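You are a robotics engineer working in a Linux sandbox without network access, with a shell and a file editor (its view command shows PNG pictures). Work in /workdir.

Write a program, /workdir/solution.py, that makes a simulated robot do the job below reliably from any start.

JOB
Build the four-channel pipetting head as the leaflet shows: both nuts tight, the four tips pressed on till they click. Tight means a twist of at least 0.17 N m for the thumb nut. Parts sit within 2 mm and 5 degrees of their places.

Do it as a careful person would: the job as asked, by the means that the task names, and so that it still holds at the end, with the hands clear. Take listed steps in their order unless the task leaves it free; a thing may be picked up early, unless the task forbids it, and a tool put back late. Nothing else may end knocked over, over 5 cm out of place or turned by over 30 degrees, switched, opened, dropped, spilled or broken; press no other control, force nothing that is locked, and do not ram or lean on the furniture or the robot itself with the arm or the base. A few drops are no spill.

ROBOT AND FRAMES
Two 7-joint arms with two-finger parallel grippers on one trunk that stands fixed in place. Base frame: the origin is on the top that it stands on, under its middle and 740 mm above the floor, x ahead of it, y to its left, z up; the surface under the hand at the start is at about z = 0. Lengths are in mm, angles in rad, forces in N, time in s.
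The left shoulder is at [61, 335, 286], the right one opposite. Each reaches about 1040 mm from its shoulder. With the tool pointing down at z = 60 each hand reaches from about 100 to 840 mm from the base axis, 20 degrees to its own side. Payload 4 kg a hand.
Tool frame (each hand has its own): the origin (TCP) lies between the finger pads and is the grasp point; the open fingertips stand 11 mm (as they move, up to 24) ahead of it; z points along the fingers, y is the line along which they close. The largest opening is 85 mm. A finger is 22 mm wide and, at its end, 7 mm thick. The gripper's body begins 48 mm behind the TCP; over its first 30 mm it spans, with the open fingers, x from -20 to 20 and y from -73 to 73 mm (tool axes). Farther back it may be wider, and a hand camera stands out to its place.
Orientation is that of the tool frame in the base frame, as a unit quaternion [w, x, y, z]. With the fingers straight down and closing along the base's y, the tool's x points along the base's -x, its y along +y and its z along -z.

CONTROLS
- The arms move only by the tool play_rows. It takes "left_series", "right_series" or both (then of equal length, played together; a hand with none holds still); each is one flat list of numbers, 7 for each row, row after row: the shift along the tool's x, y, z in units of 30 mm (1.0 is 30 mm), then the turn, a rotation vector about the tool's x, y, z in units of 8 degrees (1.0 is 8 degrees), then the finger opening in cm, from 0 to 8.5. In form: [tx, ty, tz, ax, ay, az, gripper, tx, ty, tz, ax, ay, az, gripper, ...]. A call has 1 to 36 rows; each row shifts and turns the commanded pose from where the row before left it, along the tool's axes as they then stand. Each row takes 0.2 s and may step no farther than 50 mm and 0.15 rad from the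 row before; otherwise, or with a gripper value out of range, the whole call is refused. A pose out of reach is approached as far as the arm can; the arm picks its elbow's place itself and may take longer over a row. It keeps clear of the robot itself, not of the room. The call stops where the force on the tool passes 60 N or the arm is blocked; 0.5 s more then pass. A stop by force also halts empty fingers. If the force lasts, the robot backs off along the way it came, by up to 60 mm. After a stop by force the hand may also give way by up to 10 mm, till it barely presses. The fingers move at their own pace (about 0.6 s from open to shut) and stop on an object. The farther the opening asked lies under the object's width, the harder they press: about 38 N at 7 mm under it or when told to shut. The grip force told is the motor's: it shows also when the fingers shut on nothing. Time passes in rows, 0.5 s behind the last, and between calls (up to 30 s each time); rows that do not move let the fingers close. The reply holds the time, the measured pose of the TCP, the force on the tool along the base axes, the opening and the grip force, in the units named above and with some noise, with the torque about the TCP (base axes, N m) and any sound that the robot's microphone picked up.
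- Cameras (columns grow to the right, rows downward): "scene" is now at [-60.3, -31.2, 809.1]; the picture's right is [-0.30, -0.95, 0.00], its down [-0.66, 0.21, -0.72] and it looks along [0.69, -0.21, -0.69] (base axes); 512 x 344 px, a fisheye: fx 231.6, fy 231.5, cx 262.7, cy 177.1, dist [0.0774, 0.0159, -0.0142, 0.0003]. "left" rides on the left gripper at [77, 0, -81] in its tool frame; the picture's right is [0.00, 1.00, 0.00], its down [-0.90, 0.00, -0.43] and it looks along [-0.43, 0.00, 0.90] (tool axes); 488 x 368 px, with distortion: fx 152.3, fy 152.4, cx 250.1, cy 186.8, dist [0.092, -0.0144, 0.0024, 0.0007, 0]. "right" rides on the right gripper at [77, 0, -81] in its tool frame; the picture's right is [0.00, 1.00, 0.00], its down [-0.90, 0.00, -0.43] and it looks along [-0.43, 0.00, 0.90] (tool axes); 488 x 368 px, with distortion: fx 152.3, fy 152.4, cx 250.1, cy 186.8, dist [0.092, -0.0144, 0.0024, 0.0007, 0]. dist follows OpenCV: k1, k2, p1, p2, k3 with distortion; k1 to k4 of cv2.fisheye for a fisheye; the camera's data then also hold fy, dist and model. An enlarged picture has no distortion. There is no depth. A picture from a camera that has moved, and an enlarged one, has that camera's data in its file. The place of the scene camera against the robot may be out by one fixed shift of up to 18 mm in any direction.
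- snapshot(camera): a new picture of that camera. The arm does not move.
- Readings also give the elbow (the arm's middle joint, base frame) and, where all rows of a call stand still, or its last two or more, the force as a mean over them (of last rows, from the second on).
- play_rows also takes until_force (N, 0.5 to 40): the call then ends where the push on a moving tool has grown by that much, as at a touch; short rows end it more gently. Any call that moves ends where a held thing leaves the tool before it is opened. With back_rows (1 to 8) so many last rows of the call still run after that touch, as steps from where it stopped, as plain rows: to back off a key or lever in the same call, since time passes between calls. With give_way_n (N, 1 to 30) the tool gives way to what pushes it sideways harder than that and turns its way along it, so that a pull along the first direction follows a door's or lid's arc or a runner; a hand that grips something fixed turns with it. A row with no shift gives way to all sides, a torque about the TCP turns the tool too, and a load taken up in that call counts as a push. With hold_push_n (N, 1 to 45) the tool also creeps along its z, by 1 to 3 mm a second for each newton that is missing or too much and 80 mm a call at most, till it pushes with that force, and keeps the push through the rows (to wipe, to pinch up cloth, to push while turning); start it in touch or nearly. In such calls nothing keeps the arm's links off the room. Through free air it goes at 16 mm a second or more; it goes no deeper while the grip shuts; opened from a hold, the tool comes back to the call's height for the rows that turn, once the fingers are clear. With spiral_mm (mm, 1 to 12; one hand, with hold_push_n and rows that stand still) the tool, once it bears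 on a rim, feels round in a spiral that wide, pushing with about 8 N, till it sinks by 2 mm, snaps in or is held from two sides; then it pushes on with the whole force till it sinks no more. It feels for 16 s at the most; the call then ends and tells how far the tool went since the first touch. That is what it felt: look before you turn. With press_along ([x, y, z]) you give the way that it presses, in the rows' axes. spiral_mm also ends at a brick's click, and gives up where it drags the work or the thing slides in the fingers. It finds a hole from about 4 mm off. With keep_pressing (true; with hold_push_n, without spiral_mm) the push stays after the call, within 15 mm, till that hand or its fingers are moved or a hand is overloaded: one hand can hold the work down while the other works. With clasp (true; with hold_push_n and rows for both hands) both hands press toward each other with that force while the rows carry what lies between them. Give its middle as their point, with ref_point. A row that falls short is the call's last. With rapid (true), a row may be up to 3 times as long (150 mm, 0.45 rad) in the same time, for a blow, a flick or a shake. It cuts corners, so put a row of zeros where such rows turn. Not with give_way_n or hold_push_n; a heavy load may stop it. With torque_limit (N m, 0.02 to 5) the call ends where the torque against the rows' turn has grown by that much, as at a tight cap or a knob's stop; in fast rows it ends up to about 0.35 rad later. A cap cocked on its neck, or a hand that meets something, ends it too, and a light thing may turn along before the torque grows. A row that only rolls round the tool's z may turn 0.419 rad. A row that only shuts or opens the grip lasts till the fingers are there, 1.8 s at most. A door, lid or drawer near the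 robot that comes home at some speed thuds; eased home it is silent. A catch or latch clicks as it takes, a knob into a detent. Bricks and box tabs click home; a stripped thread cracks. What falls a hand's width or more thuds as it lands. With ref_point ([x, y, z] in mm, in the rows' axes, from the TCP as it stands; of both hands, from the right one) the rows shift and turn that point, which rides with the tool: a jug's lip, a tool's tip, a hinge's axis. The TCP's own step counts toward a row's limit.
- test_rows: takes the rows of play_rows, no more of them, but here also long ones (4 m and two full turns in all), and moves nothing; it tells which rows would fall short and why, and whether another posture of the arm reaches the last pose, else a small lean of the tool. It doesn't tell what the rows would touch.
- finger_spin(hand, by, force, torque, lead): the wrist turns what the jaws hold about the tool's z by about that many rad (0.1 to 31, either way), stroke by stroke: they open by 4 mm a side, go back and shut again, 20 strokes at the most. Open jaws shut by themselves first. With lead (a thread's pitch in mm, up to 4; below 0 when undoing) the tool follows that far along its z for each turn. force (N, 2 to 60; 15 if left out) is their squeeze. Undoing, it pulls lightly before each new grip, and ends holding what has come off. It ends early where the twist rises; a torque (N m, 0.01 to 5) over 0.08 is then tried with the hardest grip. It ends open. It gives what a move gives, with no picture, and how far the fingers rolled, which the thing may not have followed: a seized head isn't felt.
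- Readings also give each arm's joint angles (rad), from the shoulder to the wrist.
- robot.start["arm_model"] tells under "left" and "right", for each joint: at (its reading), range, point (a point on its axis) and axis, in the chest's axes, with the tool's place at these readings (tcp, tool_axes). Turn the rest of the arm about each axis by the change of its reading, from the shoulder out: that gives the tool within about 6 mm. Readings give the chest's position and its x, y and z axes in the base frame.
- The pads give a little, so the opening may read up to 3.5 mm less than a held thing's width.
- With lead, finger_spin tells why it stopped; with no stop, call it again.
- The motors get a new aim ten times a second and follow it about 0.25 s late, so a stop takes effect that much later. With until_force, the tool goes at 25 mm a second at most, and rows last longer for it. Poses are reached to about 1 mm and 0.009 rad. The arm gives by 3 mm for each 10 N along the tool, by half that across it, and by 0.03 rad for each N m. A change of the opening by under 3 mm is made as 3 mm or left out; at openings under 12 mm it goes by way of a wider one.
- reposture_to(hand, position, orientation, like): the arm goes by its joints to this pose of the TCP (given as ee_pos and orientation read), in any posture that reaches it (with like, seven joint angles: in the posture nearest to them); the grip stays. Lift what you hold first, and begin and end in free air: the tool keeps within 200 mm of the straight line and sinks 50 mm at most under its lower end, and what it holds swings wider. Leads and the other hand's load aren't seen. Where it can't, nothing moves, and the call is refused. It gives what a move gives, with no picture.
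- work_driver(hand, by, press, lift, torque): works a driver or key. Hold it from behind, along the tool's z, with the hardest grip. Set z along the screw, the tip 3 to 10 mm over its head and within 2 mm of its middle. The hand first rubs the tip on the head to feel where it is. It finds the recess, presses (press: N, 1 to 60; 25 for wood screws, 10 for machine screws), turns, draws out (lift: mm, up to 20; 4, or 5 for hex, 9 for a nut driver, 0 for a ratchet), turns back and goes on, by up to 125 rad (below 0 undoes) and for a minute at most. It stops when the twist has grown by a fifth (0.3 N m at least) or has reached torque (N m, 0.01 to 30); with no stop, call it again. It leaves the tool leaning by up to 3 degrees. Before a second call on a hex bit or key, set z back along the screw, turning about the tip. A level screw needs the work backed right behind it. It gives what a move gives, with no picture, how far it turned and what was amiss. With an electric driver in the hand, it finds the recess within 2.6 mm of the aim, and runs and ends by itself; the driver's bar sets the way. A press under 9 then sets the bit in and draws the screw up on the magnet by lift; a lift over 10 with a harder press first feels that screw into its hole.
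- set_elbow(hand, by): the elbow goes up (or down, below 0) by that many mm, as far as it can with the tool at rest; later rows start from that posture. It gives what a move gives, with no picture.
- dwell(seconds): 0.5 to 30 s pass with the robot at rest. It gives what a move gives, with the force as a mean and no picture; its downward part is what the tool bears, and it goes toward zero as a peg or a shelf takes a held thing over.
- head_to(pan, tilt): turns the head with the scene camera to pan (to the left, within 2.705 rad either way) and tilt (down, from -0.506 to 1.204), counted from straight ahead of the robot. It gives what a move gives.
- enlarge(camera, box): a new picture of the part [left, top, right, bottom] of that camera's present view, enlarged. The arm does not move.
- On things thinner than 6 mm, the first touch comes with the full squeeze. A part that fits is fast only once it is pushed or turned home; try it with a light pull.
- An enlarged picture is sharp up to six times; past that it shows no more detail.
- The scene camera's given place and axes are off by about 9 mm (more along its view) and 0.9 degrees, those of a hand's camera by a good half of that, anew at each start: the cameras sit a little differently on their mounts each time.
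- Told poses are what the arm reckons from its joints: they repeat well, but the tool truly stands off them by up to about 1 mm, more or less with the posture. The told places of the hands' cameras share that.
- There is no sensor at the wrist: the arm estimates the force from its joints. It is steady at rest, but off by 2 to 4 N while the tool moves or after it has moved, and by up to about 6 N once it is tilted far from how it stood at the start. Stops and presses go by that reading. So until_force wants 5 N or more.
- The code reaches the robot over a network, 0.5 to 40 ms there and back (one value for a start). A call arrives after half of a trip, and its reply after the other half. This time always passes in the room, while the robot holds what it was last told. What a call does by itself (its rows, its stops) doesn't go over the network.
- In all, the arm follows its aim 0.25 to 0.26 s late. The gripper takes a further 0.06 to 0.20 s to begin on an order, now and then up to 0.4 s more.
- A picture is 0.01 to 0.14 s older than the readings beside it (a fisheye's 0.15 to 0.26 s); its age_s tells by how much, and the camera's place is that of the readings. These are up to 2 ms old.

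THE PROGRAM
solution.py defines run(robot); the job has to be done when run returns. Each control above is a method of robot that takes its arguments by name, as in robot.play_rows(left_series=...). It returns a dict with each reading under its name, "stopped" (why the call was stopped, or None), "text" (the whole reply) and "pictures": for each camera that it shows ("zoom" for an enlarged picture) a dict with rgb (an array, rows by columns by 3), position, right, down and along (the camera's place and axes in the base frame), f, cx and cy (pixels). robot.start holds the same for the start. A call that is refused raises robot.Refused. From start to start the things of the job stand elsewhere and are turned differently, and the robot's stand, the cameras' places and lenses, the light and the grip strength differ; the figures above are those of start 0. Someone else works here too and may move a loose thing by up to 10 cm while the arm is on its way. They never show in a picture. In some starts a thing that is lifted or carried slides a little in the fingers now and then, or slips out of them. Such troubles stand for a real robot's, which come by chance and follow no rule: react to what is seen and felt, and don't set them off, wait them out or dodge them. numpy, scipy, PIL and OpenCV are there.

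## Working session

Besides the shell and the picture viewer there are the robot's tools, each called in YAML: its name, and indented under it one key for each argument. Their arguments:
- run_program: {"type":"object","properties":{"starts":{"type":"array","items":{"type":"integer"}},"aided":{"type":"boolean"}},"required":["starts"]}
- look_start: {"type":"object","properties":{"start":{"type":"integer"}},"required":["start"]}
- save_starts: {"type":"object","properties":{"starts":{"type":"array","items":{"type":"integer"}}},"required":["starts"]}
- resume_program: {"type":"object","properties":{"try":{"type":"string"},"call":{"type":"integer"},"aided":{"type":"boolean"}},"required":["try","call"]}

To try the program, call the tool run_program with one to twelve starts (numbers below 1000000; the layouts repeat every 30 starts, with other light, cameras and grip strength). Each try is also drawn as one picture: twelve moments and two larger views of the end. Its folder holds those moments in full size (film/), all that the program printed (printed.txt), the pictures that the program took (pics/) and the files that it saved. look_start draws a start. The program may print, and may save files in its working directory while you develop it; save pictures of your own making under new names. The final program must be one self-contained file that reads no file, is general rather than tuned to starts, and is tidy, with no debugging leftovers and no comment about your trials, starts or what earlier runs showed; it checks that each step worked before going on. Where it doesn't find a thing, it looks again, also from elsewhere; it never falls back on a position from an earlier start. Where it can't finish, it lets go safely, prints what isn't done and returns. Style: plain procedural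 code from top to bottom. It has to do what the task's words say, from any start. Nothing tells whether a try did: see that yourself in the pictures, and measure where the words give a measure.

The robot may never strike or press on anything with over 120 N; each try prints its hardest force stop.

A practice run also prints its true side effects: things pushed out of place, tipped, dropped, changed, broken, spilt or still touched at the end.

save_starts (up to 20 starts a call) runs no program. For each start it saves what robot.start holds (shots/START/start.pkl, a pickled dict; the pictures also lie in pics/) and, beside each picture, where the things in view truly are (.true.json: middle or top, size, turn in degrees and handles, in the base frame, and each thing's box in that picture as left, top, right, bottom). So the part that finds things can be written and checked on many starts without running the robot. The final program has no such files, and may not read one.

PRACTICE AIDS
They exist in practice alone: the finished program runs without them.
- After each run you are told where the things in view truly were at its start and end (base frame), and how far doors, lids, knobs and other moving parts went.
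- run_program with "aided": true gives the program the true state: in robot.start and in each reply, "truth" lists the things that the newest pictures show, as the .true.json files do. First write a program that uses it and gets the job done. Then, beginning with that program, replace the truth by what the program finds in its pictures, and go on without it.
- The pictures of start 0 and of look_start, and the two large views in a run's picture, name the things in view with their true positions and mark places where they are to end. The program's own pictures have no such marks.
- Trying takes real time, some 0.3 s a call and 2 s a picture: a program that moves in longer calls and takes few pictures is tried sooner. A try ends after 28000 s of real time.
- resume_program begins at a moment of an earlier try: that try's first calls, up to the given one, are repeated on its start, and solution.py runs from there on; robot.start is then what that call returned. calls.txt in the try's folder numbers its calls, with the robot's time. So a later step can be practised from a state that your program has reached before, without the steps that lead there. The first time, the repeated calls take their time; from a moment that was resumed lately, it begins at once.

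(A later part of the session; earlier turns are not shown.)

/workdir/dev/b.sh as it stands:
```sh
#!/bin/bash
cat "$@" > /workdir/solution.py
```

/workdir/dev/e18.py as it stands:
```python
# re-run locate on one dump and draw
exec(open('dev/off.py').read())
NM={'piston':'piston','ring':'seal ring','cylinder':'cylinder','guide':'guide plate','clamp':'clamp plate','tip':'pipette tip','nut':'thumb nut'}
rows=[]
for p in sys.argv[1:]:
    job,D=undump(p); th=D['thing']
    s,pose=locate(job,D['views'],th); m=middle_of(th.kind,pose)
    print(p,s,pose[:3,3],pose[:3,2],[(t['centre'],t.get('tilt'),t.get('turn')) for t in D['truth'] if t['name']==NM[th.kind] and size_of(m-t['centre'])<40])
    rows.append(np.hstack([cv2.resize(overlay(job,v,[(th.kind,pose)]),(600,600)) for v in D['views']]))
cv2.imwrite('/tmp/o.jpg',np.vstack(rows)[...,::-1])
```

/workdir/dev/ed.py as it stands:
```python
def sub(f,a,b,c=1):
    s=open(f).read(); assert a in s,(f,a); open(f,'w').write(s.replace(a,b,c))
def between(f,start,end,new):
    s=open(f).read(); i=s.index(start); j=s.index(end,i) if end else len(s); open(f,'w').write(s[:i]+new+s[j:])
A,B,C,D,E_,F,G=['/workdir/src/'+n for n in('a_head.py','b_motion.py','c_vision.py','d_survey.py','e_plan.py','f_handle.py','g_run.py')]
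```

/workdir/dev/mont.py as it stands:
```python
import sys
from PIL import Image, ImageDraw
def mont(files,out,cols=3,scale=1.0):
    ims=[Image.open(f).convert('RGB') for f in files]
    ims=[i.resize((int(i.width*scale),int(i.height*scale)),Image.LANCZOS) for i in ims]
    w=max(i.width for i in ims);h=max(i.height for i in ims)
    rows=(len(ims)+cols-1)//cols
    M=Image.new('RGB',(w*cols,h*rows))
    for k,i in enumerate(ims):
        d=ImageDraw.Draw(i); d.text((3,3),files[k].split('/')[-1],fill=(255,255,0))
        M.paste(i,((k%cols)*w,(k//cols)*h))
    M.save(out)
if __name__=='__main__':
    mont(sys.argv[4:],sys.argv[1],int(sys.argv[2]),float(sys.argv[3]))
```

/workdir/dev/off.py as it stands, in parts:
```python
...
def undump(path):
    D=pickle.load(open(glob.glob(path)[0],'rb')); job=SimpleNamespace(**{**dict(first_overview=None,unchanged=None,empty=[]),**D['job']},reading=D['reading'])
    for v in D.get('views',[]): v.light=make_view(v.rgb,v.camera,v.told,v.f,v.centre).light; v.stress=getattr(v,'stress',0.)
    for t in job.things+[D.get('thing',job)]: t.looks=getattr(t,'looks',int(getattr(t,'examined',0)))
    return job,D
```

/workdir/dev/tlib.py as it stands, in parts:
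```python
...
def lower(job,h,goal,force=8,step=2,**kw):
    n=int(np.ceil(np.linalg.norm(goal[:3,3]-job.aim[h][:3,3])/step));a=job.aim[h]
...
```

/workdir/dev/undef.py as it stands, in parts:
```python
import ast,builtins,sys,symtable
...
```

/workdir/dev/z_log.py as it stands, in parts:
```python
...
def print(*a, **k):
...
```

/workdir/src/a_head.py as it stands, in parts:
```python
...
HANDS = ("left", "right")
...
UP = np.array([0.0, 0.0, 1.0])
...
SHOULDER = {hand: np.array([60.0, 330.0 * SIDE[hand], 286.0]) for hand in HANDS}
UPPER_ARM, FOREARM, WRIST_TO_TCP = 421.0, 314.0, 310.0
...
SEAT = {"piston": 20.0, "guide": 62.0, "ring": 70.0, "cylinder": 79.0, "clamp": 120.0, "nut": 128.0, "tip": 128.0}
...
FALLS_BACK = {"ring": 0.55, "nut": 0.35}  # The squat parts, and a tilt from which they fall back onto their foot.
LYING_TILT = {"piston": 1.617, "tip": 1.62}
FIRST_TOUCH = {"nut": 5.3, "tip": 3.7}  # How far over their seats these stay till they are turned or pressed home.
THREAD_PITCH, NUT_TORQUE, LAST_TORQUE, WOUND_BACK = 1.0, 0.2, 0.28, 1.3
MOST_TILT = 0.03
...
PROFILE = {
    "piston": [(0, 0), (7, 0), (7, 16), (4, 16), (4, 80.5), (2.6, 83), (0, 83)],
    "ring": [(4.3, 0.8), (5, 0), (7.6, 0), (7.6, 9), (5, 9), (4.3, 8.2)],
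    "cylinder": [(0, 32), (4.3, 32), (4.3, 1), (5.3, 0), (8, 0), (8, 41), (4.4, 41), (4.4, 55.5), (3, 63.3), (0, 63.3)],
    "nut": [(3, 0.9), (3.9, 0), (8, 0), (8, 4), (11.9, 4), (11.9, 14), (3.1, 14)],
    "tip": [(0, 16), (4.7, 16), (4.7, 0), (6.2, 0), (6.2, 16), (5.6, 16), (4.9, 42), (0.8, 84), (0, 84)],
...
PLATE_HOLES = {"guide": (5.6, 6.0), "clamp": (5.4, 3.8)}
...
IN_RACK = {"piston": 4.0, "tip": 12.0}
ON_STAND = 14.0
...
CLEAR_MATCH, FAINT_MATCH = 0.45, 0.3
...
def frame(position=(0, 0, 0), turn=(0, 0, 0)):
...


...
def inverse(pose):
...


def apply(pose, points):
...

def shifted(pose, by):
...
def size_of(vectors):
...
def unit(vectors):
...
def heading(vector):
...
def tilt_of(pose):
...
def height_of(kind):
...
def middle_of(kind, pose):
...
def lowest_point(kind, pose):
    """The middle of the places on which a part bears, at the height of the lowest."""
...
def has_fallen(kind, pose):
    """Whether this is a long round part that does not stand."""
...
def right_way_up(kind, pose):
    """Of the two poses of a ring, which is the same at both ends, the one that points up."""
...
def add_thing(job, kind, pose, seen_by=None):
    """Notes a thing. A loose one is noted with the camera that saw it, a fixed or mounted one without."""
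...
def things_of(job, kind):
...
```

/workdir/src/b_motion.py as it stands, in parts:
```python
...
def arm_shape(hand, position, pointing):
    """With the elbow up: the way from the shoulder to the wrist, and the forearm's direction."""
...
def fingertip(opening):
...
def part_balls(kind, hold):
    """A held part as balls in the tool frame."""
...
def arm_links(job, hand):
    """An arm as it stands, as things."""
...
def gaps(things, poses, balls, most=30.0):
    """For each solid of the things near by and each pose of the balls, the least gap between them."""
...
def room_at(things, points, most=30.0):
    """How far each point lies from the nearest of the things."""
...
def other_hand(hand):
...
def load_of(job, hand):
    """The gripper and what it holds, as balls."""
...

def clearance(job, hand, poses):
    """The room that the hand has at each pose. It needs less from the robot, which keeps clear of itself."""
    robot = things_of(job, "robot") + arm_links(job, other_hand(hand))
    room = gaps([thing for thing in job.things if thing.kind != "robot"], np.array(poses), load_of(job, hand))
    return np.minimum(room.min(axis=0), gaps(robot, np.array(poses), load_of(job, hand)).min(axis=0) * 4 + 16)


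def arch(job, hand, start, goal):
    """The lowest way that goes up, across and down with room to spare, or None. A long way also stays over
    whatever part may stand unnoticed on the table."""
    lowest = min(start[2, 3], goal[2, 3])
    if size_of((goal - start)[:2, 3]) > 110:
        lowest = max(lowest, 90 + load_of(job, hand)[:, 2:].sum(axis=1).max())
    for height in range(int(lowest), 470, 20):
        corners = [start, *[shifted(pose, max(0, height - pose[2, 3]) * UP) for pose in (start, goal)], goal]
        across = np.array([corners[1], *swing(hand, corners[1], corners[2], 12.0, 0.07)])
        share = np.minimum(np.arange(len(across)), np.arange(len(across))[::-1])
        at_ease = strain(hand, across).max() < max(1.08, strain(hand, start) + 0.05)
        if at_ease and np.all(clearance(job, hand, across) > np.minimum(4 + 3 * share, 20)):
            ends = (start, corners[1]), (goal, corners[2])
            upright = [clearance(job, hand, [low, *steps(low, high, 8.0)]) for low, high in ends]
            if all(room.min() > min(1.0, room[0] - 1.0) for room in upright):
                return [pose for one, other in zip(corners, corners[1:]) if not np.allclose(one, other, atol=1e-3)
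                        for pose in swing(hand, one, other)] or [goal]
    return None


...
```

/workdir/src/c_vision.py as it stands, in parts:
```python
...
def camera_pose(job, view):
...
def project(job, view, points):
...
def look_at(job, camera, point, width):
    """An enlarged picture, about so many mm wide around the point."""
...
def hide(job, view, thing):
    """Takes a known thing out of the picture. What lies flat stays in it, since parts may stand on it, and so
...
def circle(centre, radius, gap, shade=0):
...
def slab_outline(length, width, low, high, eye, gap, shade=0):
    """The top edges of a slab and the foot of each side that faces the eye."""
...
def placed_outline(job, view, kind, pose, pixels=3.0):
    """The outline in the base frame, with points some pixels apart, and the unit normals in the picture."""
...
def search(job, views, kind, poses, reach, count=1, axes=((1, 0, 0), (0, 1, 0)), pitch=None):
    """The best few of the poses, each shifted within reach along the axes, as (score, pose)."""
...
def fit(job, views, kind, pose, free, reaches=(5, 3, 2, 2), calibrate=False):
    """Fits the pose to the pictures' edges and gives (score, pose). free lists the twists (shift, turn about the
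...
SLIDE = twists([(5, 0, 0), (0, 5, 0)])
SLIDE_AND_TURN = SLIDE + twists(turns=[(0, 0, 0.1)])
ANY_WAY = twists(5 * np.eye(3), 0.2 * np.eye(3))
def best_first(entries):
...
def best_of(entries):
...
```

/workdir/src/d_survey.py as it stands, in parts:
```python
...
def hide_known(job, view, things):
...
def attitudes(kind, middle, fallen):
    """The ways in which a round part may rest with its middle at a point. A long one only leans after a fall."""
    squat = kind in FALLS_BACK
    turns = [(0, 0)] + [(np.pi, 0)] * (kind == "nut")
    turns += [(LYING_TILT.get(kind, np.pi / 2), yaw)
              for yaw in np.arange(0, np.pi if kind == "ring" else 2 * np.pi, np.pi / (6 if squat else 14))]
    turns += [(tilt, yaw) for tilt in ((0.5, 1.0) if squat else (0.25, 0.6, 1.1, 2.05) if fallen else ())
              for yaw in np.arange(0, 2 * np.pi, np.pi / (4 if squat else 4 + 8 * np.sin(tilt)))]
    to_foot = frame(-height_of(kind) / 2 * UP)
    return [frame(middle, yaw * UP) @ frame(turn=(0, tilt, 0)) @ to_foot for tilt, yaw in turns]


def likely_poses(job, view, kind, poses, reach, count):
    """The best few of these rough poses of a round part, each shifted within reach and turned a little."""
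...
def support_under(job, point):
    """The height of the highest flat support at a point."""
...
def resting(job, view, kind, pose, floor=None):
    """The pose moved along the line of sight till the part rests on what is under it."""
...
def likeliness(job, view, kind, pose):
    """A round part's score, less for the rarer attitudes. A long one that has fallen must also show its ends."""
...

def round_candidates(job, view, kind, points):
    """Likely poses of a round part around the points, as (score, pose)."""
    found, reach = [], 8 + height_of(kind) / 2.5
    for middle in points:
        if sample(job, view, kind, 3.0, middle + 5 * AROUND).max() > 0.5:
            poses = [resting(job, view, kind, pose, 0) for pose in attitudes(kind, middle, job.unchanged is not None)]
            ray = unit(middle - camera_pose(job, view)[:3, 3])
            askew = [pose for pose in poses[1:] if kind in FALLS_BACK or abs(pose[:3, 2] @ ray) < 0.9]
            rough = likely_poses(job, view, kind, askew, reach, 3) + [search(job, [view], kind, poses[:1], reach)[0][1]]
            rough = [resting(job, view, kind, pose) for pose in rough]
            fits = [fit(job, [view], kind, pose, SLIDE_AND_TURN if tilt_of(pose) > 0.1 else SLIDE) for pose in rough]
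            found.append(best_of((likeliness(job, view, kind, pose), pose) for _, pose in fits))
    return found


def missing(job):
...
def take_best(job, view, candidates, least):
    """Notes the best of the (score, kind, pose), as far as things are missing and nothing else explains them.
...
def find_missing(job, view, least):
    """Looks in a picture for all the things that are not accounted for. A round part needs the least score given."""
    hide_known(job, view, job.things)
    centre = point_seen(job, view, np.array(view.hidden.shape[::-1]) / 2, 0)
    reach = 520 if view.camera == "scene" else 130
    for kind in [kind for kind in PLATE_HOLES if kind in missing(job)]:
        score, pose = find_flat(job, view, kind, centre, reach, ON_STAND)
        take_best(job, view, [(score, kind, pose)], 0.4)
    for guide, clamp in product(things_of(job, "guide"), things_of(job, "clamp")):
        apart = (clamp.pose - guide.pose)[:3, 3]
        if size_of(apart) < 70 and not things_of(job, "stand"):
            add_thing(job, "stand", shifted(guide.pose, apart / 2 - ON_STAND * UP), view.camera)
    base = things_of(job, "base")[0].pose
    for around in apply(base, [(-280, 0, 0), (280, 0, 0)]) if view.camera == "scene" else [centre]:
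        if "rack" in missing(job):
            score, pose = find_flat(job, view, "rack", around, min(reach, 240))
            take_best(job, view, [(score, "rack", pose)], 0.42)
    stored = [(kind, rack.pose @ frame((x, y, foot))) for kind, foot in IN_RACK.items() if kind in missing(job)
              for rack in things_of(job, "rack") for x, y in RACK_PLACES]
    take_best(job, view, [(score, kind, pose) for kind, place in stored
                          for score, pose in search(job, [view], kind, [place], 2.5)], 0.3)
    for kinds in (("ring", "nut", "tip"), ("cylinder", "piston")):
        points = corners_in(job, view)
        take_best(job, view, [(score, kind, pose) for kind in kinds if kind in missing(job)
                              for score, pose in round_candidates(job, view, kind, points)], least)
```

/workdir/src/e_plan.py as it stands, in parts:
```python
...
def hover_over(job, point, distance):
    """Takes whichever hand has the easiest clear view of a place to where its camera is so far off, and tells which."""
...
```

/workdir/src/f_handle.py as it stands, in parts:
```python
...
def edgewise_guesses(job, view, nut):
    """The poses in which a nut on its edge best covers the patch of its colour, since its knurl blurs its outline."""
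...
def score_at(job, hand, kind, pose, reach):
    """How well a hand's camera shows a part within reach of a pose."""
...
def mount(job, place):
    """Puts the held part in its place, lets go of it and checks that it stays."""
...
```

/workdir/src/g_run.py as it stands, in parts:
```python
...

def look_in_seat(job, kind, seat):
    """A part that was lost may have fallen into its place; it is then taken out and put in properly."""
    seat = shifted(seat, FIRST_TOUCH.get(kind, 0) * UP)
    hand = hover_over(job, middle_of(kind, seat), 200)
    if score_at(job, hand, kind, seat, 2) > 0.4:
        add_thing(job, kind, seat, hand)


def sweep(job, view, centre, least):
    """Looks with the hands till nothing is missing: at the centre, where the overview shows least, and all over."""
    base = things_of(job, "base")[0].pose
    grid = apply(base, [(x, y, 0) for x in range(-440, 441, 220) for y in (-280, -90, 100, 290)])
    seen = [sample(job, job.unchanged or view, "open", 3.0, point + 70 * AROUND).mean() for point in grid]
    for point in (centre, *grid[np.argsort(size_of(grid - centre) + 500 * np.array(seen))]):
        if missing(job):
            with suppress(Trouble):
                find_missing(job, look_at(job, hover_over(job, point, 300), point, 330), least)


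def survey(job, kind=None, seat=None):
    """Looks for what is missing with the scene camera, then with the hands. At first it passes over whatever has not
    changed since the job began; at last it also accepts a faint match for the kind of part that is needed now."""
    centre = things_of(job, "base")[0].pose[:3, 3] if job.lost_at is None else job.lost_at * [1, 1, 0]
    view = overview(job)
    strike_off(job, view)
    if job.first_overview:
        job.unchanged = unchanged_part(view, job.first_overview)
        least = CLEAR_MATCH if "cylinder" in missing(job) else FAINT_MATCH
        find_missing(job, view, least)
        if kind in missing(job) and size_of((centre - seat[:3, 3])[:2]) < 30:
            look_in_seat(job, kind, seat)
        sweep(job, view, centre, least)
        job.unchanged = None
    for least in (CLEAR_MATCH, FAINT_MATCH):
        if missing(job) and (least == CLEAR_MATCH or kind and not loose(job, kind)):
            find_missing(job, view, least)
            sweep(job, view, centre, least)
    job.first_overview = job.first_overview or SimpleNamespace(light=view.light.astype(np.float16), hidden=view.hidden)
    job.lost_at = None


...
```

```bash
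cd /workdir && cat > /tmp/v1.py <<'EOF'
def depth_in(job, kind, pose):
    fixed=[t for t in job.things if t.kind in ('table','base','rack')]
    if kind in IN_RACK and tilt_of(pose)<0.5: fixed=[t for t in fixed if t.kind!='rack']
    return max(0,-gaps(fixed, pose[None], part_balls(kind, np.eye(4))).min())
def attitudes(kind, middle, fallen):
    squat = kind in FALLS_BACK
    turns = [(0, 0)] + [(np.pi, 0)] * (kind == "nut")
    turns += [(LYING_TILT.get(kind, np.pi / 2), yaw)
              for yaw in np.arange(0, np.pi if kind == "ring" else 2 * np.pi, np.pi / (6 if squat else 14))]
    turns += [(tilt, yaw) for tilt in ((0.5, 1.0) if squat else (0.25, 0.6, 1.05, 1.38, 1.8, 2.1) if fallen else ())
              for yaw in np.arange(0, 2 * np.pi, np.pi / (4 if squat else 4 + 10 * np.sin(tilt)))]
    to_foot = frame(-height_of(kind) / 2 * UP)
    return [frame(middle, yaw * UP) @ frame(turn=(0, tilt, 0)) @ to_foot for tilt, yaw in turns]
def guesses(job, view, thing):
    kind = thing.kind
    fallen = has_fallen(kind, thing.pose)
    poses = [resting(job, view, kind, pose) for pose in attitudes(kind, middle_of(kind, thing.pose), fallen)]
    as_noted = search(job, [view], kind, [thing.pose], 12)[0][1]
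    return [as_noted, *likely_poses(job, view, kind, poses, 34, 10)]
def locate(job, views, thing):
    kind, near, found = thing.kind, views[1], []
    for view, other in (views[::-1], views) if has_fallen(thing.kind, thing.pose) else (views[::-1],):
        for pose in guesses(job, view, thing):
            pose = fit(job, [view], kind, pose, SLIDE_AND_TURN, (8, 4))[1]
            ray = unit(middle_of(kind, pose) - camera_pose(job, view)[:3, 3])
            pose = search(job, [other], kind, [pose], 14, axes=[ray])[0][1]
            found.append(fit(job, views, kind, pose, ANY_WAY, (8, 5, 3, 2, 2)))
    score, pose = best_of((s-PEN*np.clip(depth_in(job,kind,p)-2,0,4),p) for s,p in found)
    pose = right_way_up(kind, pose)
    lowest, support = lowest_point(kind, pose)[2], support_under(job, pose[:3, 3])
    stored = ON_STAND if kind in PLATE_HOLES else IN_RACK.get(kind, 0) * (support > 0)
    floor = min(support, stored, key=lambda height: abs(height - lowest))
    if tilt_of(pose) < 0.3 and abs(floor - lowest) < 9:
        yaw = heading((thing.pose if kind in PROFILE else pose)[:2, 0])
        level = resting(job, near, kind, frame(middle_of(kind, pose) - height_of(kind) / 2 * UP, yaw * UP), floor)
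        level = fit(job, views, kind, level, SLIDE if kind in PROFILE else SLIDE_AND_TURN, (8, 5, 3, 2))
        if level[0] > score - 0.08:
            return level
    if lowest < -3.5:
        score, pose = fit(job, views, kind, resting(job, near, kind, pose, floor), SLIDE_AND_TURN)
        return 0.9 * score, pose
    return score, resting(job, near, kind, pose, floor) if abs(floor - lowest) < 3.5 else pose
PEN=0.03
EOF
(python3 dev/e29.py v1 /tmp/v1.py > /tmp/v1.out 2>&1 &) ; R=runs/030_start71/dbg; python3 dev/e18.py $R/019_loc.pkl $R/034_loc.pkl  >/dev/null; cp /tmp/o.jpg /tmp/o1.jpg;  python3 dev/e18.py $R/038_loc.pkl runs/030_start73/dbg/031_loc.pkl > /dev/null; python3 dev/mont.py /tmp/m1.jpg 2 0.6 /tmp/o1.jpg /tmp/o.jpg; sleep 270; cat /tmp/v1.out
```

```text
v1 real 84 good 70 wrong accepted 9 ghosts 14 accepted 6 t 2.4
   028_start42/dbg/076_loc.pkl tip 0.76 None 1.62
   028_start47/dbg/045_loc.pkl piston 0.46 3.2 1.64
   030_start71/dbg/019_loc.pkl piston 0.36 74.4 1.58
   030_start71/dbg/021_loc.pkl piston 0.35 107.3 1.07
   030_start71/dbg/034_loc.pkl piston 0.37 85.3 1.06
   030_start71/dbg/036_loc.pkl piston 0.37 86.7 1.08
   030_start71/dbg/049_loc.pkl piston 0.34 48.4 1.66
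   030_start75/dbg/074_loc.pkl cylinder 0.35 None 1.49
   030_start75/dbg/132_loc.pkl cylinder 0.36 None 1.66
   034_start158/dbg/016_loc.pkl piston 0.43 3.0 1.61
   034_start158/dbg/023_loc.pkl piston 0.41 3.9 1.62
   034_start158/dbg/109_loc.pkl tip 0.64 None 1.61
   034_start158/dbg/112_loc.pkl tip 0.64 None 1.61
   034_start158/dbg/115_loc.pkl tip 0.74 None 1.63
   034_start171/dbg/015_loc.pkl piston 0.33 8.3 1.59
   034_start171/dbg/026_loc.pkl piston 0.34 18.7 1.35
   034_start171/dbg/032_loc.pkl piston 0.35 28.0 1.34
   034_start171/dbg/034_loc.pkl piston 0.25 18.9 1.66
   034_start171/dbg/037_loc.pkl piston 0.63 6.2 1.56
   034_start171/dbg/082_loc.pkl piston 0.41 13.8 1.79
```

View /tmp/m1.jpg

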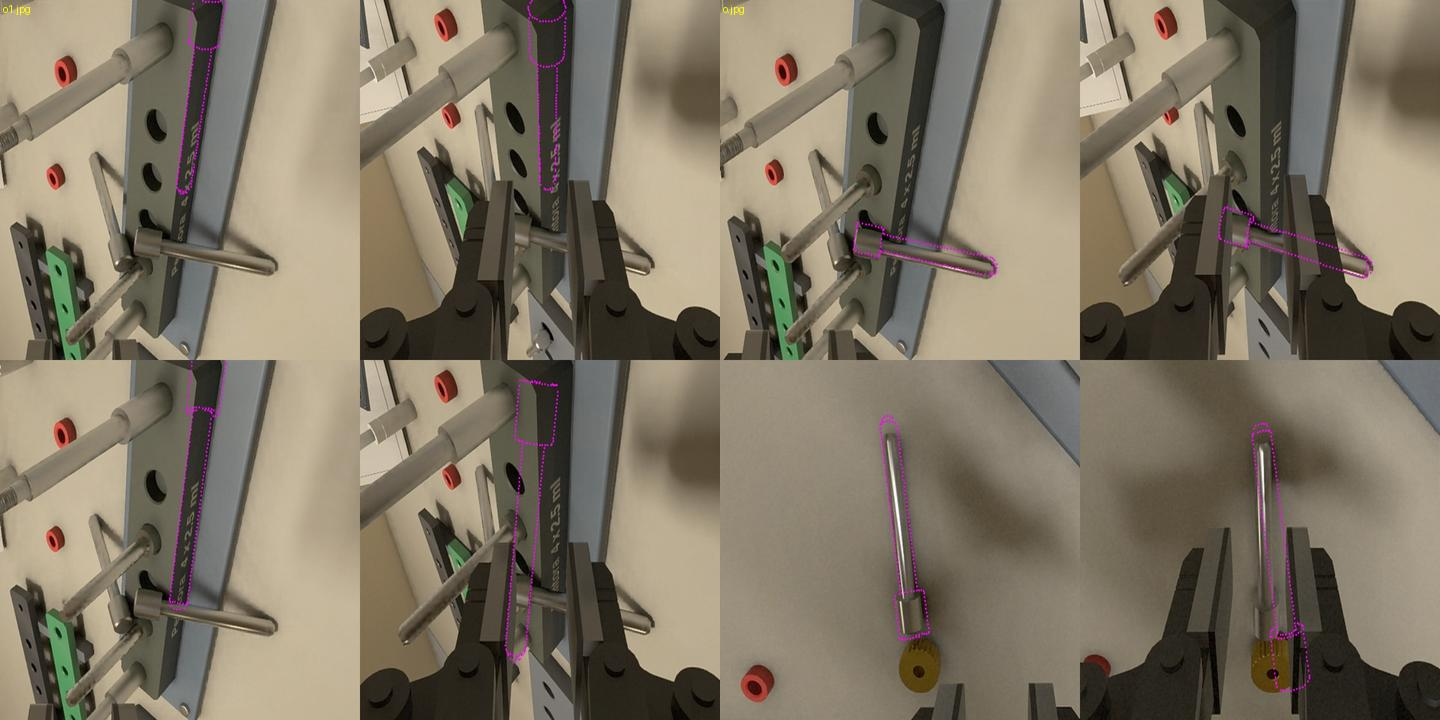

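```bash
cd /workdir && cp /tmp/v1.py /tmp/v2.py && cat >> /tmp/v2.py <<'EOF'
_scores=scores; BAL=[0.0]
def scores(job, views, kind, pose, shifts=np.zeros((1, 3)), blur=1.0, balance=None):
    return _scores(job,views,kind,pose,shifts,blur,BAL[0] if balance is None else balance)
_guesses=guesses
def guesses(job,view,thing):
    BAL[0]=1.0
    try: return _guesses(job,view,thing)
    finally: BAL[0]=0.0
EOF
cp /tmp/v1.py /tmp/v3.py && cat >> /tmp/v3.py <<'EOF'
_locate=locate
def locate(job,views,thing):
    for v in views:
        tool=v.told@inverse(job.mount[v.camera]); o=job.opening[v.camera]/2
        hide(job,v,SimpleNamespace(kind='robot',pose=tool,solids=[s for side in (-1,1) for s in ((0,side*(o+3.5),11,3.5,0,-20,fingertip(2*o-10)),(0,side*(o+9),8,5,0,-40,fingertip(2*o-10)-7))]))
        # known edges of the foot
        base=job.base[v.camera]; eye=apply(inverse(base),camera_pose(job,v)[:3,3])
        E=np.vstack([slab_outline(229.7,79.7,0,6.7,eye,.3),slab_outline(184,36,7,30,eye,.3)])
        if EDGES:
            m=np.zeros_like(v.hidden)
            px=project(job,v,apply(base,E[:,:3])).round().astype(int); px=px[(px>=0).all(1)&(px<m.shape[::-1]).all(1)]
            m[px[:,1],px[:,0]]=1; v.hidden|=cv2.dilate(m,np.ones((7,7),np.uint8))
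    return _locate(job,views,thing)
EDGES=False
EOF
(python3 dev/e29.py v2 /tmp/v2.py > /tmp/v2.out 2>&1 &) ; python3 dev/e29.py v3 /tmp/v3.py; sleep 5; cat /tmp/v2.out
```

```text
v3 real 84 good 75 wrong accepted 6 ghosts 14 accepted 6 t 2.8
   028_start42/dbg/076_loc.pkl tip 0.76 None 1.62
   028_start47/dbg/045_loc.pkl piston 0.46 3.2 1.64
   030_start71/dbg/049_loc.pkl piston 0.35 48.9 1.58
   030_start75/dbg/074_loc.pkl cylinder 0.35 None 1.49
   030_start75/dbg/132_loc.pkl cylinder 0.36 None 1.66
   034_start158/dbg/016_loc.pkl piston 0.43 3.0 1.61
   034_start158/dbg/023_loc.pkl piston 0.41 3.9 1.62
   034_start158/dbg/109_loc.pkl tip 0.64 None 1.61
   034_start158/dbg/112_loc.pkl tip 0.64 None 1.61
   034_start158/dbg/115_loc.pkl tip 0.74 None 1.63
   034_start171/dbg/015_loc.pkl piston 0.34 10.9 1.64
   034_start171/dbg/026_loc.pkl piston 0.33 7.7 1.37
   034_start171/dbg/034_loc.pkl piston 0.31 14.0 1.37
   034_start171/dbg/037_loc.pkl piston 0.63 6.2 1.56
   034_start171/dbg/082_loc.pkl piston 0.41 13.8 1.79
```

```bash
cd /workdir && sleep 20; cat /tmp/v2.out; (cat /tmp/v2.py; sed -n '/^_locate=locate/,$p' /tmp/v3.py) > /tmp/v4.py; (cat /tmp/v3.py; echo "EDGES=True") > /tmp/v5.py; (python3 dev/e29.py v4 /tmp/v4.py > /tmp/v4.out 2>&1 &) ; python3 dev/e29.py v5 /tmp/v5.py; sleep 25; cat /tmp/v4.out
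```

```text
v2 real 84 good 66 wrong accepted 6 ghosts 14 accepted 5 t 2.9
   028_start42/dbg/076_loc.pkl tip 0.76 None 1.62
   030_start71/dbg/019_loc.pkl piston 0.36 89.4 1.07
   030_start71/dbg/021_loc.pkl piston 0.29 76.5 2.07
   030_start71/dbg/023_loc.pkl piston 0.25 40.6 2.12
   030_start71/dbg/032_loc.pkl piston 0.29 16.5 0.59
   030_start71/dbg/034_loc.pkl piston 0.30 76.0 2.06
   030_start71/dbg/036_loc.pkl piston 0.37 86.7 1.08
   030_start71/dbg/038_loc.pkl piston 0.34 93.6 1.08
   030_start71/dbg/040_loc.pkl piston 0.24 40.6 2.12
   030_start71/dbg/049_loc.pkl piston 0.33 48.7 1.62
   030_start75/dbg/074_loc.pkl cylinder 0.35 None 1.49
   034_start158/dbg/016_loc.pkl piston 0.43 3.0 1.61
   034_start158/dbg/023_loc.pkl piston 0.41 3.9 1.62
   034_start158/dbg/109_loc.pkl tip 0.64 None 1.61
   034_start158/dbg/112_loc.pkl tip 0.64 None 1.61
   034_start158/dbg/115_loc.pkl tip 0.73 None 1.63
   034_start171/dbg/015_loc.pkl piston 0.30 29.7 1.63
   034_start171/dbg/026_loc.pkl piston 0.20 23.9 1.66
   034_start171/dbg/028_loc.pkl piston 0.43 3.4 1.38
   034_start171/dbg/030_loc.pkl piston 0.24 28.7 1.58
   034_start171/dbg/032_loc.pkl piston 0.26 19.7 1.63
   034_start171/dbg/034_loc.pkl piston 0.29 9.2 1.57
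   034_start171/dbg/082_loc.pkl piston 0.36 13.9 2.09
v5 real 84 good 76 wrong accepted 8 ghosts 14 accepted 6 t 2.8
   028_start42/dbg/076_loc.pkl tip 0.76 None 1.62
   028_start47/dbg/045_loc.pkl piston 0.46 3.2 1.64
   030_start75/dbg/074_loc.pkl cylinder 0.35 None 1.49
   030_start75/dbg/132_loc.pkl cylinder 0.36 None 1.66
   034_start158/dbg/016_loc.pkl piston 0.43 3.0 1.61
   034_start158/dbg/023_loc.pkl piston 0.41 3.9 1.62
   034_start158/dbg/109_loc.pkl tip 0.64 None 1.61
   034_start158/dbg/112_loc.pkl tip 0.64 None 1.61
   034_start158/dbg/115_loc.pkl tip 0.74 None 1.63
   034_start171/dbg/015_loc.pkl piston 0.36 4.6 1.35
   034_start171/dbg/026_loc.pkl piston 0.41 4.9 1.33
   034_start171/dbg/034_loc.pkl piston 0.38 5.1 1.54
   034_start171/dbg/037_loc.pkl piston 0.64 5.9 1.56
   034_start171/dbg/082_loc.pkl piston 0.42 3.7 1.65
v4 real 84 good 66 wrong accepted 8 ghosts 14 accepted 5 t 2.8
   028_start42/dbg/076_loc.pkl tip 0.76 None 1.59
   030_start71/dbg/019_loc.pkl piston 0.36 5.9 2.12
   030_start71/dbg/021_loc.pkl piston 0.30 2.6 2.05
   030_start71/dbg/023_loc.pkl piston 0.19 65.0 2.12
   030_start71/dbg/032_loc.pkl piston 0.27 16.8 0.59
   030_start71/dbg/034_loc.pkl piston 0.30 79.9 1.66
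   030_start71/dbg/036_loc.pkl piston 0.36 4.7 2.11
   030_start71/dbg/038_loc.pkl piston 0.36 5.2 2.14
   030_start71/dbg/040_loc.pkl piston 0.20 67.0 2.12
   030_start71/dbg/049_loc.pkl piston 0.35 48.9 1.58
   030_start75/dbg/074_loc.pkl cylinder 0.35 None 1.49
   034_start158/dbg/016_loc.pkl piston 0.43 3.0 1.61
   034_start158/dbg/023_loc.pkl piston 0.41 3.9 1.62
   034_start158/dbg/109_loc.pkl tip 0.64 None 1.61
   034_start158/dbg/112_loc.pkl tip 0.64 None 1.61
   034_start158/dbg/115_loc.pkl tip 0.73 None 1.63
   034_start171/dbg/015_loc.pkl piston 0.30 29.9 1.60
   034_start171/dbg/026_loc.pkl piston 0.33 24.7 1.62
   034_start171/dbg/028_loc.pkl piston 0.43 3.9 1.52
   034_start171/dbg/030_loc.pkl piston 0.34 29.0 1.63
   034_start171/dbg/032_loc.pkl piston 0.28 19.4 1.64
   034_start171/dbg/034_loc.pkl piston 0.31 36.6 1.87
   034_start171/dbg/082_loc.pkl piston 0.36 13.9 2.09
```

```bash
cd /workdir && python3 - <<'EOF'
exec(open('dev/ed.py').read())
# attitudes
sub(D,'''    turns += [(tilt, yaw) for tilt in ((0.5, 1.0) if squat else (0.25, 0.6, 1.1, 2.05) if fallen else ())
              for yaw in np.arange(0, 2 * np.pi, np.pi / (4 if squat else 4 + 8 * np.sin(tilt)))]
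''','''    turns += [(tilt, yaw) for tilt in ((0.5, 1.0) if squat else leans)
              for yaw in np.arange(0, 2 * np.pi, np.pi / (4 if squat else 4 + 9 * np.sin(tilt)))]
''')
sub(D,'''def attitudes(kind, middle, fallen):
    """The ways in which a round part may rest with its middle at a point. A long one only leans after a fall."""
''','''def attitudes(kind, middle, leans):
    """The ways in which a round part may rest with its middle at a point. A long one may lean by the angles given."""
''')
sub(D,'''def round_candidates(job, view, kind, points):
    """Likely poses of a round part around the points, as (score, pose)."""
    found, reach = [], 8 + height_of(kind) / 2.5
''','''def round_candidates(job, view, kind, points, floor=None):
    """Likely poses of a round part around the points, as (score, kind, pose). A long one only leans after a fall."""
    found, reach, leans = [], 8 + height_of(kind) / 2.5, LEANS if job.unchanged else ()
''')
sub(D,'''            poses = [resting(job, view, kind, pose, 0) for pose in attitudes(kind, middle, job.unchanged is not None)]
''','''            poses = [resting(job, view, kind, pose, floor or 0) for pose in attitudes(kind, middle, leans)]
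''')
sub(D,'''            rough = [resting(job, view, kind, pose) for pose in rough]
''','''            rough = [resting(job, view, kind, pose, floor) for pose in rough]
''')
sub(D,'''best_of((likeliness(job, view, kind, pose), pose) for _, pose in fits))''','''best_of((likeliness(job, view, kind, pose), kind, pose) for _, pose in fits))''')
sub(D,'''        take_best(job, view, [(score, kind, pose) for kind in kinds if kind in missing(job)
                              for score, pose in round_candidates(job, view, kind, points)], least)
''','''        take_best(job, view, [candidate for kind in kinds if kind in missing(job)
                              for candidate in round_candidates(job, view, kind, points)], least)
''')
sub(A,'''LYING_TILT = {"piston": 1.617, "tip": 1.62}
''','''LYING_TILT = {"piston": 1.617, "tip": 1.62}
LEANS, SLIGHT_LEANS = (0.25, 0.6, 1.1, 2.05), (1.38, 1.8)  # Tilts of a long part that has fallen against something.
''')
between(F,'''    fallen = has_fallen(kind, thing.pose)
    poses = [resting''','''    pose = right_way_up(kind, pose)
    lowest, support''','''    leans, reach, count = (LEANS + SLIGHT_LEANS, 34, 10) if has_fallen(kind, thing.pose) else ((), 12, 4)
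    poses = [resting(job, view, kind, pose) for pose in attitudes(kind, middle_of(kind, thing.pose), leans)]
    as_noted = search(job, [view], kind, [thing.pose], 12)[0][1]
    edgewise = edgewise_guesses(job, view, thing) if kind == "nut" else []
    return [as_noted, *likely_poses(job, view, kind, poses, reach, count), *edgewise]


def hide_straight_edges(job, view):
    """Takes the fingers and the edges of the head's foot out of a hand's picture, since they look like a lying rod."""
    hand = view.camera
    inner, tip = job.opening[hand] / 2, fingertip(job.opening[hand] - 10)
    fingers = [(0, side * (inner + out), length, width, 0, foot, top) for side in (-1, 1)
               for out, length, width, foot, top in ((3.5, 11, 3.5, -20, tip), (9, 8, 5, -40, tip - 7))]
    hide(job, view, SimpleNamespace(kind="robot", pose=view.told @ inverse(job.mount[hand]), solids=fingers))
    edges = project(job, view, placed_outline(job, view, "base", job.base[hand], 2.0)[0])
    for pixel in edges.clip(-99, 9999).round().astype(int).tolist():
        cv2.circle(view.hidden, pixel, 4, 1, -1)


def best_fallen(job, views, kind, found):
    """The best of the (score, pose) of a fallen part, also tried with either end a little higher or lower.
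    A pose that lies within the table or the head's foot counts for less."""
    def weighed(score, pose):
        firm = things_of(job, "table") + things_of(job, "base")
        depth = -gaps(firm, pose[None], part_balls(kind, np.eye(4))).min()
        return score - 0.03 * np.clip(depth - 2, 0, 4), pose

    found = best_first(weighed(*entry) for entry in found)
    for (_, pose), end, turn in product(found[:2], (0, height_of(kind)), (-0.15, 0.15)):
        pivot = apply(pose, end * UP)
        tipped = frame(pivot, turn * unit(np.cross(UP, pose[:3, 2]))) @ shifted(pose, -pivot)
        found.append(weighed(*fit(job, views, kind, tipped, ANY_WAY, (8, 5, 3, 2, 2))))
    return best_of(found)


def locate(job, views, thing):
    """The pose of a thing as two pictures show it, the second from nearer by, as (score, pose)."""
    kind, near, fallen, found = thing.kind, views[1], has_fallen(thing.kind, thing.pose), []
    for view in views if fallen else ():
        hide_straight_edges(job, view)
    for view, other in (views[::-1], views) if fallen else (views[::-1],):
        for pose in guesses(job, view, thing):
            pose = fit(job, [view], kind, pose, SLIDE_AND_TURN, (8, 4))[1]
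            ray = unit(middle_of(kind, pose) - camera_pose(job, view)[:3, 3])
            pose = search(job, [other], kind, [pose], 14, axes=[ray])[0][1]
            found.append(fit(job, views, kind, pose, ANY_WAY, (8, 5, 3, 2, 2)))
    score, pose = best_fallen(job, views, kind, found) if fallen else best_of(found)
''')
# on the head
between(G,'def look_in_seat','def sweep','''def look_on_the_head(job, kind, seat):
    """A part that was lost over the head may have fallen into its place, or a squat one onto the top plate.
    It is then taken off and put in properly."""
    seat = shifted(seat, FIRST_TOUCH.get(kind, 0) * UP)
    hand = hover_over(job, middle_of(kind, seat), 200)
    if score_at(job, hand, kind, seat, 2) > 0.4:
        add_thing(job, kind, seat, hand)
    elif kind in FALLS_BACK:
        plate = apply(job.base[hand], [(x, 0, SEAT[kind] + 5) for x in range(-84, 85, 12)])
        view = look_at(job, hover_over(job, plate.mean(axis=0), 240), plate.mean(axis=0), 220)
        hide_known(job, view, things_of(job, kind))
        take_best(job, view, round_candidates(job, view, kind, plate, SEAT[kind]), FAINT_MATCH)


''')
sub(G,'''        if kind in missing(job) and size_of((centre - seat[:3, 3])[:2]) < 30:
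            look_in_seat(job, kind, seat)
''','''        if kind in missing(job) and room_at(things_of(job, "base"), [centre + 4 * UP])[0] < 20:
            look_on_the_head(job, kind, seat)
''')
# elbow
between(B,'def clearance','def arch','''def clearance(job, hand, poses):
    """The room that the hand has at each pose, and the elbow from the walls. Less is needed from the robot, which
    keeps clear of itself."""
    poses, load = np.array(poses), load_of(job, hand)
    reach, forearm = arm_shape(hand, poses[:, :3, 3], poses[:, :3, 2])
    elbow = room_at(things_of(job, "wall"), SHOULDER[hand] + reach - FOREARM * forearm, 60.0) - 20
    robot = gaps(things_of(job, "robot") + arm_links(job, other_hand(hand)), poses, load).min(axis=0) * 4 + 16
    return np.min([*gaps([thing for thing in job.things if thing.kind != "robot"], poses, load), robot, elbow], axis=0)


''')
EOF
dev/b.sh src/*.py; python3 dev/undef.py; awk 'length>120' src/*.py; python3 dev/e29.py new
```

```text
unused ['run']
new real 84 good 71 wrong accepted 9 ghosts 14 accepted 6 t 2.4
   028_start42/dbg/076_loc.pkl tip 0.76 None 1.58
   028_start47/dbg/045_loc.pkl piston 0.46 3.2 1.64
   030_start71/dbg/019_loc.pkl piston 0.33 95.4 2.00
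   030_start71/dbg/021_loc.pkl piston 0.36 10.8 2.18
   030_start71/dbg/023_loc.pkl piston 0.33 1.1 2.10
   030_start71/dbg/034_loc.pkl piston 0.37 3.5 2.12
   030_start71/dbg/036_loc.pkl piston 0.36 92.2 2.02
   030_start71/dbg/038_loc.pkl piston 0.29 15.1 2.20
   030_start71/dbg/040_loc.pkl piston 0.34 1.3 2.10
   030_start75/dbg/074_loc.pkl cylinder 0.35 None 1.49
   030_start75/dbg/087_loc.pkl cylinder 0.39 None 1.76
   034_start158/dbg/016_loc.pkl piston 0.43 3.0 1.61
   034_start158/dbg/023_loc.pkl piston 0.41 3.9 1.62
   034_start158/dbg/109_loc.pkl tip 0.64 None 1.61
   034_start158/dbg/112_loc.pkl tip 0.64 None 1.61
   034_start158/dbg/115_loc.pkl tip 0.74 None 1.63
   034_start171/dbg/015_loc.pkl piston 0.46 3.0 1.48
   034_start171/dbg/037_loc.pkl piston 0.64 5.9 1.56
   034_start171/dbg/082_loc.pkl piston 0.41 21.2 2.07
```

```bash
cd /workdir && cat > dev/e30.py <<'EOF'
exec(open('dev/off.py').read())
# elbow to wall distance for the blocked poses and the wall places of all runs
for r in sorted(glob.glob('runs/03[1-4]*')):
    f=sorted(glob.glob(r+'/dbg/*_loc.pkl'))
    if not f: continue
    job,D=undump(f[0]); W=things_of(job,'wall')
    print(r[5:],[ '%s %.0f'%(h,room_at(W,[SHOULDER[h]+300*UP],900.)[0]+25) for h in HANDS], 'ready',['%.0f'%clearance(job,h,[job.ready[h]])[0] for h in HANDS],end=' ')
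    for key,p in (('155',(100.9,-181.8,370.8)),('170',(60,-184.5,376.6))):
        if r.endswith(key):
            reach,fa=arm_shape('right',np.array(p),-UP); e=SHOULDER['right']+reach-FOREARM*fa
            print('elbow',e,room_at(W,[e],900.)+25,end='')
    print()
EOF
python3 dev/e30.py; grep -A3 "^581\|^ *581" runs/034_start155/calls.txt | cut -c1-200
```

```text
031_start20 ['left 638', 'right 219'] ready ['30', '30'] 
031_start21 ['left 686', 'right 312'] ready ['-285', '30'] 
031_start22 ['left 684', 'right 682'] ready ['-136', '30'] 
031_start23 ['left 587', 'right 260'] ready ['14', '30'] 
031_start24 ['left 682', 'right 693'] ready ['-207', '30'] 
032_start102 ['left 687', 'right 680'] ready ['-279', '30'] 
032_start103 ['left 686', 'right 314'] ready ['30', '30'] 
032_start104 ['left 638', 'right 636'] ready ['-87', '30'] 
032_start105 ['left 686', 'right 315'] ready ['30', '30'] 
032_start106 ['left 644', 'right 312'] ready ['30', '30'] 
032_start107 ['left 278', 'right 672'] ready ['30', '30'] 
032_start91 ['left 684', 'right 218'] ready ['30', '30'] 
032_start92 ['left 683', 'right 682'] ready ['30', '30'] 
033_start120 ['left 684', 'right 316'] ready ['30', '30'] 
033_start124 ['left 637', 'right 319'] ready ['-199', '30'] 
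033_start126 ['left 585', 'right 586'] ready ['30', '30'] 
033_start127 ['left 583', 'right 593'] ready ['30', '30'] 
033_start129 ['left 642', 'right 640'] ready ['30', '30'] 
033_start131 ['left 635', 'right 269'] ready ['-19', '30'] 
033_start138 ['left 691', 'right 310'] ready ['-101', '30'] 
033_start139 ['left 636', 'right 267'] ready ['30', '30'] 
034_start153 ['left 680', 'right 322'] ready ['30', '30'] 
034_start155 ['left 692', 'right 221'] ready ['-19', '30'] elbow [  17.38 -484.44  675.32] [65.23]
034_start158 ['left 640', 'right 263'] ready ['-18', '30'] 
034_start160 ['left 682', 'right 682'] ready ['30', '30'] 
034_start170 ['left 641', 'right 214'] ready ['30', '30'] elbow [  60.   -498.16  671.96] [46.15]
034_start171 ['left 686', 'right 315'] ready ['30', '30'] 
034_start173 ['left 579', 'right 269'] ready ['30', '30'] 
034_start174 ['left 693', 'right 694'] ready ['-195', '30'] 
581 976.4 s play_rows
582 976.5 s test_rows
583 980.2 s play_rows
584 980.3 s enlarge
```

```bash
cd /workdir && python3 - <<'EOF'
exec(open('dev/ed.py').read())
sub(B,'forearm, 60.0) - 20','forearm, 60.0) - 30')
sub(A,'(0.25, 0.6, 1.1, 2.05), (1.38, 1.8)','(0.25, 0.6, 1.05, 2.1), (1.38, 1.8)')
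sub(D,'4 + 9 * np.sin','4 + 10 * np.sin')
sub(F,'cv2.circle(view.hidden, pixel, 4, 1, -1)','cv2.circle(view.hidden, pixel, 3, 1, -1)')
EOF
cat > /tmp/v6.py <<'EOF'
_h=hide_straight_edges
def hide_straight_edges(job,view):
    _h(job,view)
    base=job.base[view.camera]; eye=apply(inverse(base),camera_pose(job,view)[:3,3])
    for pixel in project(job,view,apply(base,slab_outline(184,36,7,30,eye,.5)[:,:3])).clip(-99, 9999).round().astype(int).tolist(): cv2.circle(view.hidden, pixel, 3, 1, -1)
EOF
(python3 dev/e29.py v6 /tmp/v6.py > /tmp/v6.out 2>&1 &) ; python3 dev/e29.py new2; sleep 15; cat /tmp/v6.out
```

```text
new2 real 84 good 78 wrong accepted 5 ghosts 14 accepted 6 t 2.6
   028_start42/dbg/076_loc.pkl tip 0.76 None 1.62
   028_start47/dbg/045_loc.pkl piston 0.46 3.2 1.64
   030_start71/dbg/040_loc.pkl piston 0.31 5.9 2.18
   030_start75/dbg/074_loc.pkl cylinder 0.35 None 1.49
   030_start75/dbg/132_loc.pkl cylinder 0.36 None 1.66
   034_start158/dbg/016_loc.pkl piston 0.43 3.0 1.61
   034_start158/dbg/023_loc.pkl piston 0.41 3.9 1.62
   034_start158/dbg/109_loc.pkl tip 0.64 None 1.61
   034_start158/dbg/112_loc.pkl tip 0.64 None 1.61
   034_start158/dbg/115_loc.pkl tip 0.74 None 1.63
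   034_start171/dbg/015_loc.pkl piston 0.44 2.9 1.48
   034_start171/dbg/082_loc.pkl piston 0.41 11.2 1.83
v6 real 84 good 76 wrong accepted 7 ghosts 14 accepted 6 t 2.6
   028_start42/dbg/076_loc.pkl tip 0.76 None 1.62
   028_start47/dbg/045_loc.pkl piston 0.46 3.2 1.64
   030_start71/dbg/019_loc.pkl piston 0.38 3.3 2.09
   030_start71/dbg/040_loc.pkl piston 0.33 9.5 2.27
   030_start75/dbg/074_loc.pkl cylinder 0.35 None 1.49
   030_start75/dbg/132_loc.pkl cylinder 0.36 None 1.66
   034_start158/dbg/016_loc.pkl piston 0.43 3.0 1.61
   034_start158/dbg/023_loc.pkl piston 0.41 3.9 1.62
   034_start158/dbg/109_loc.pkl tip 0.64 None 1.61
   034_start158/dbg/112_loc.pkl tip 0.64 None 1.61
   034_start158/dbg/115_loc.pkl tip 0.74 None 1.63
   034_start171/dbg/015_loc.pkl piston 0.43 3.0 1.48
   034_start171/dbg/037_loc.pkl piston 0.64 5.1 1.54
   034_start171/dbg/082_loc.pkl piston 0.44 6.1 1.55
```

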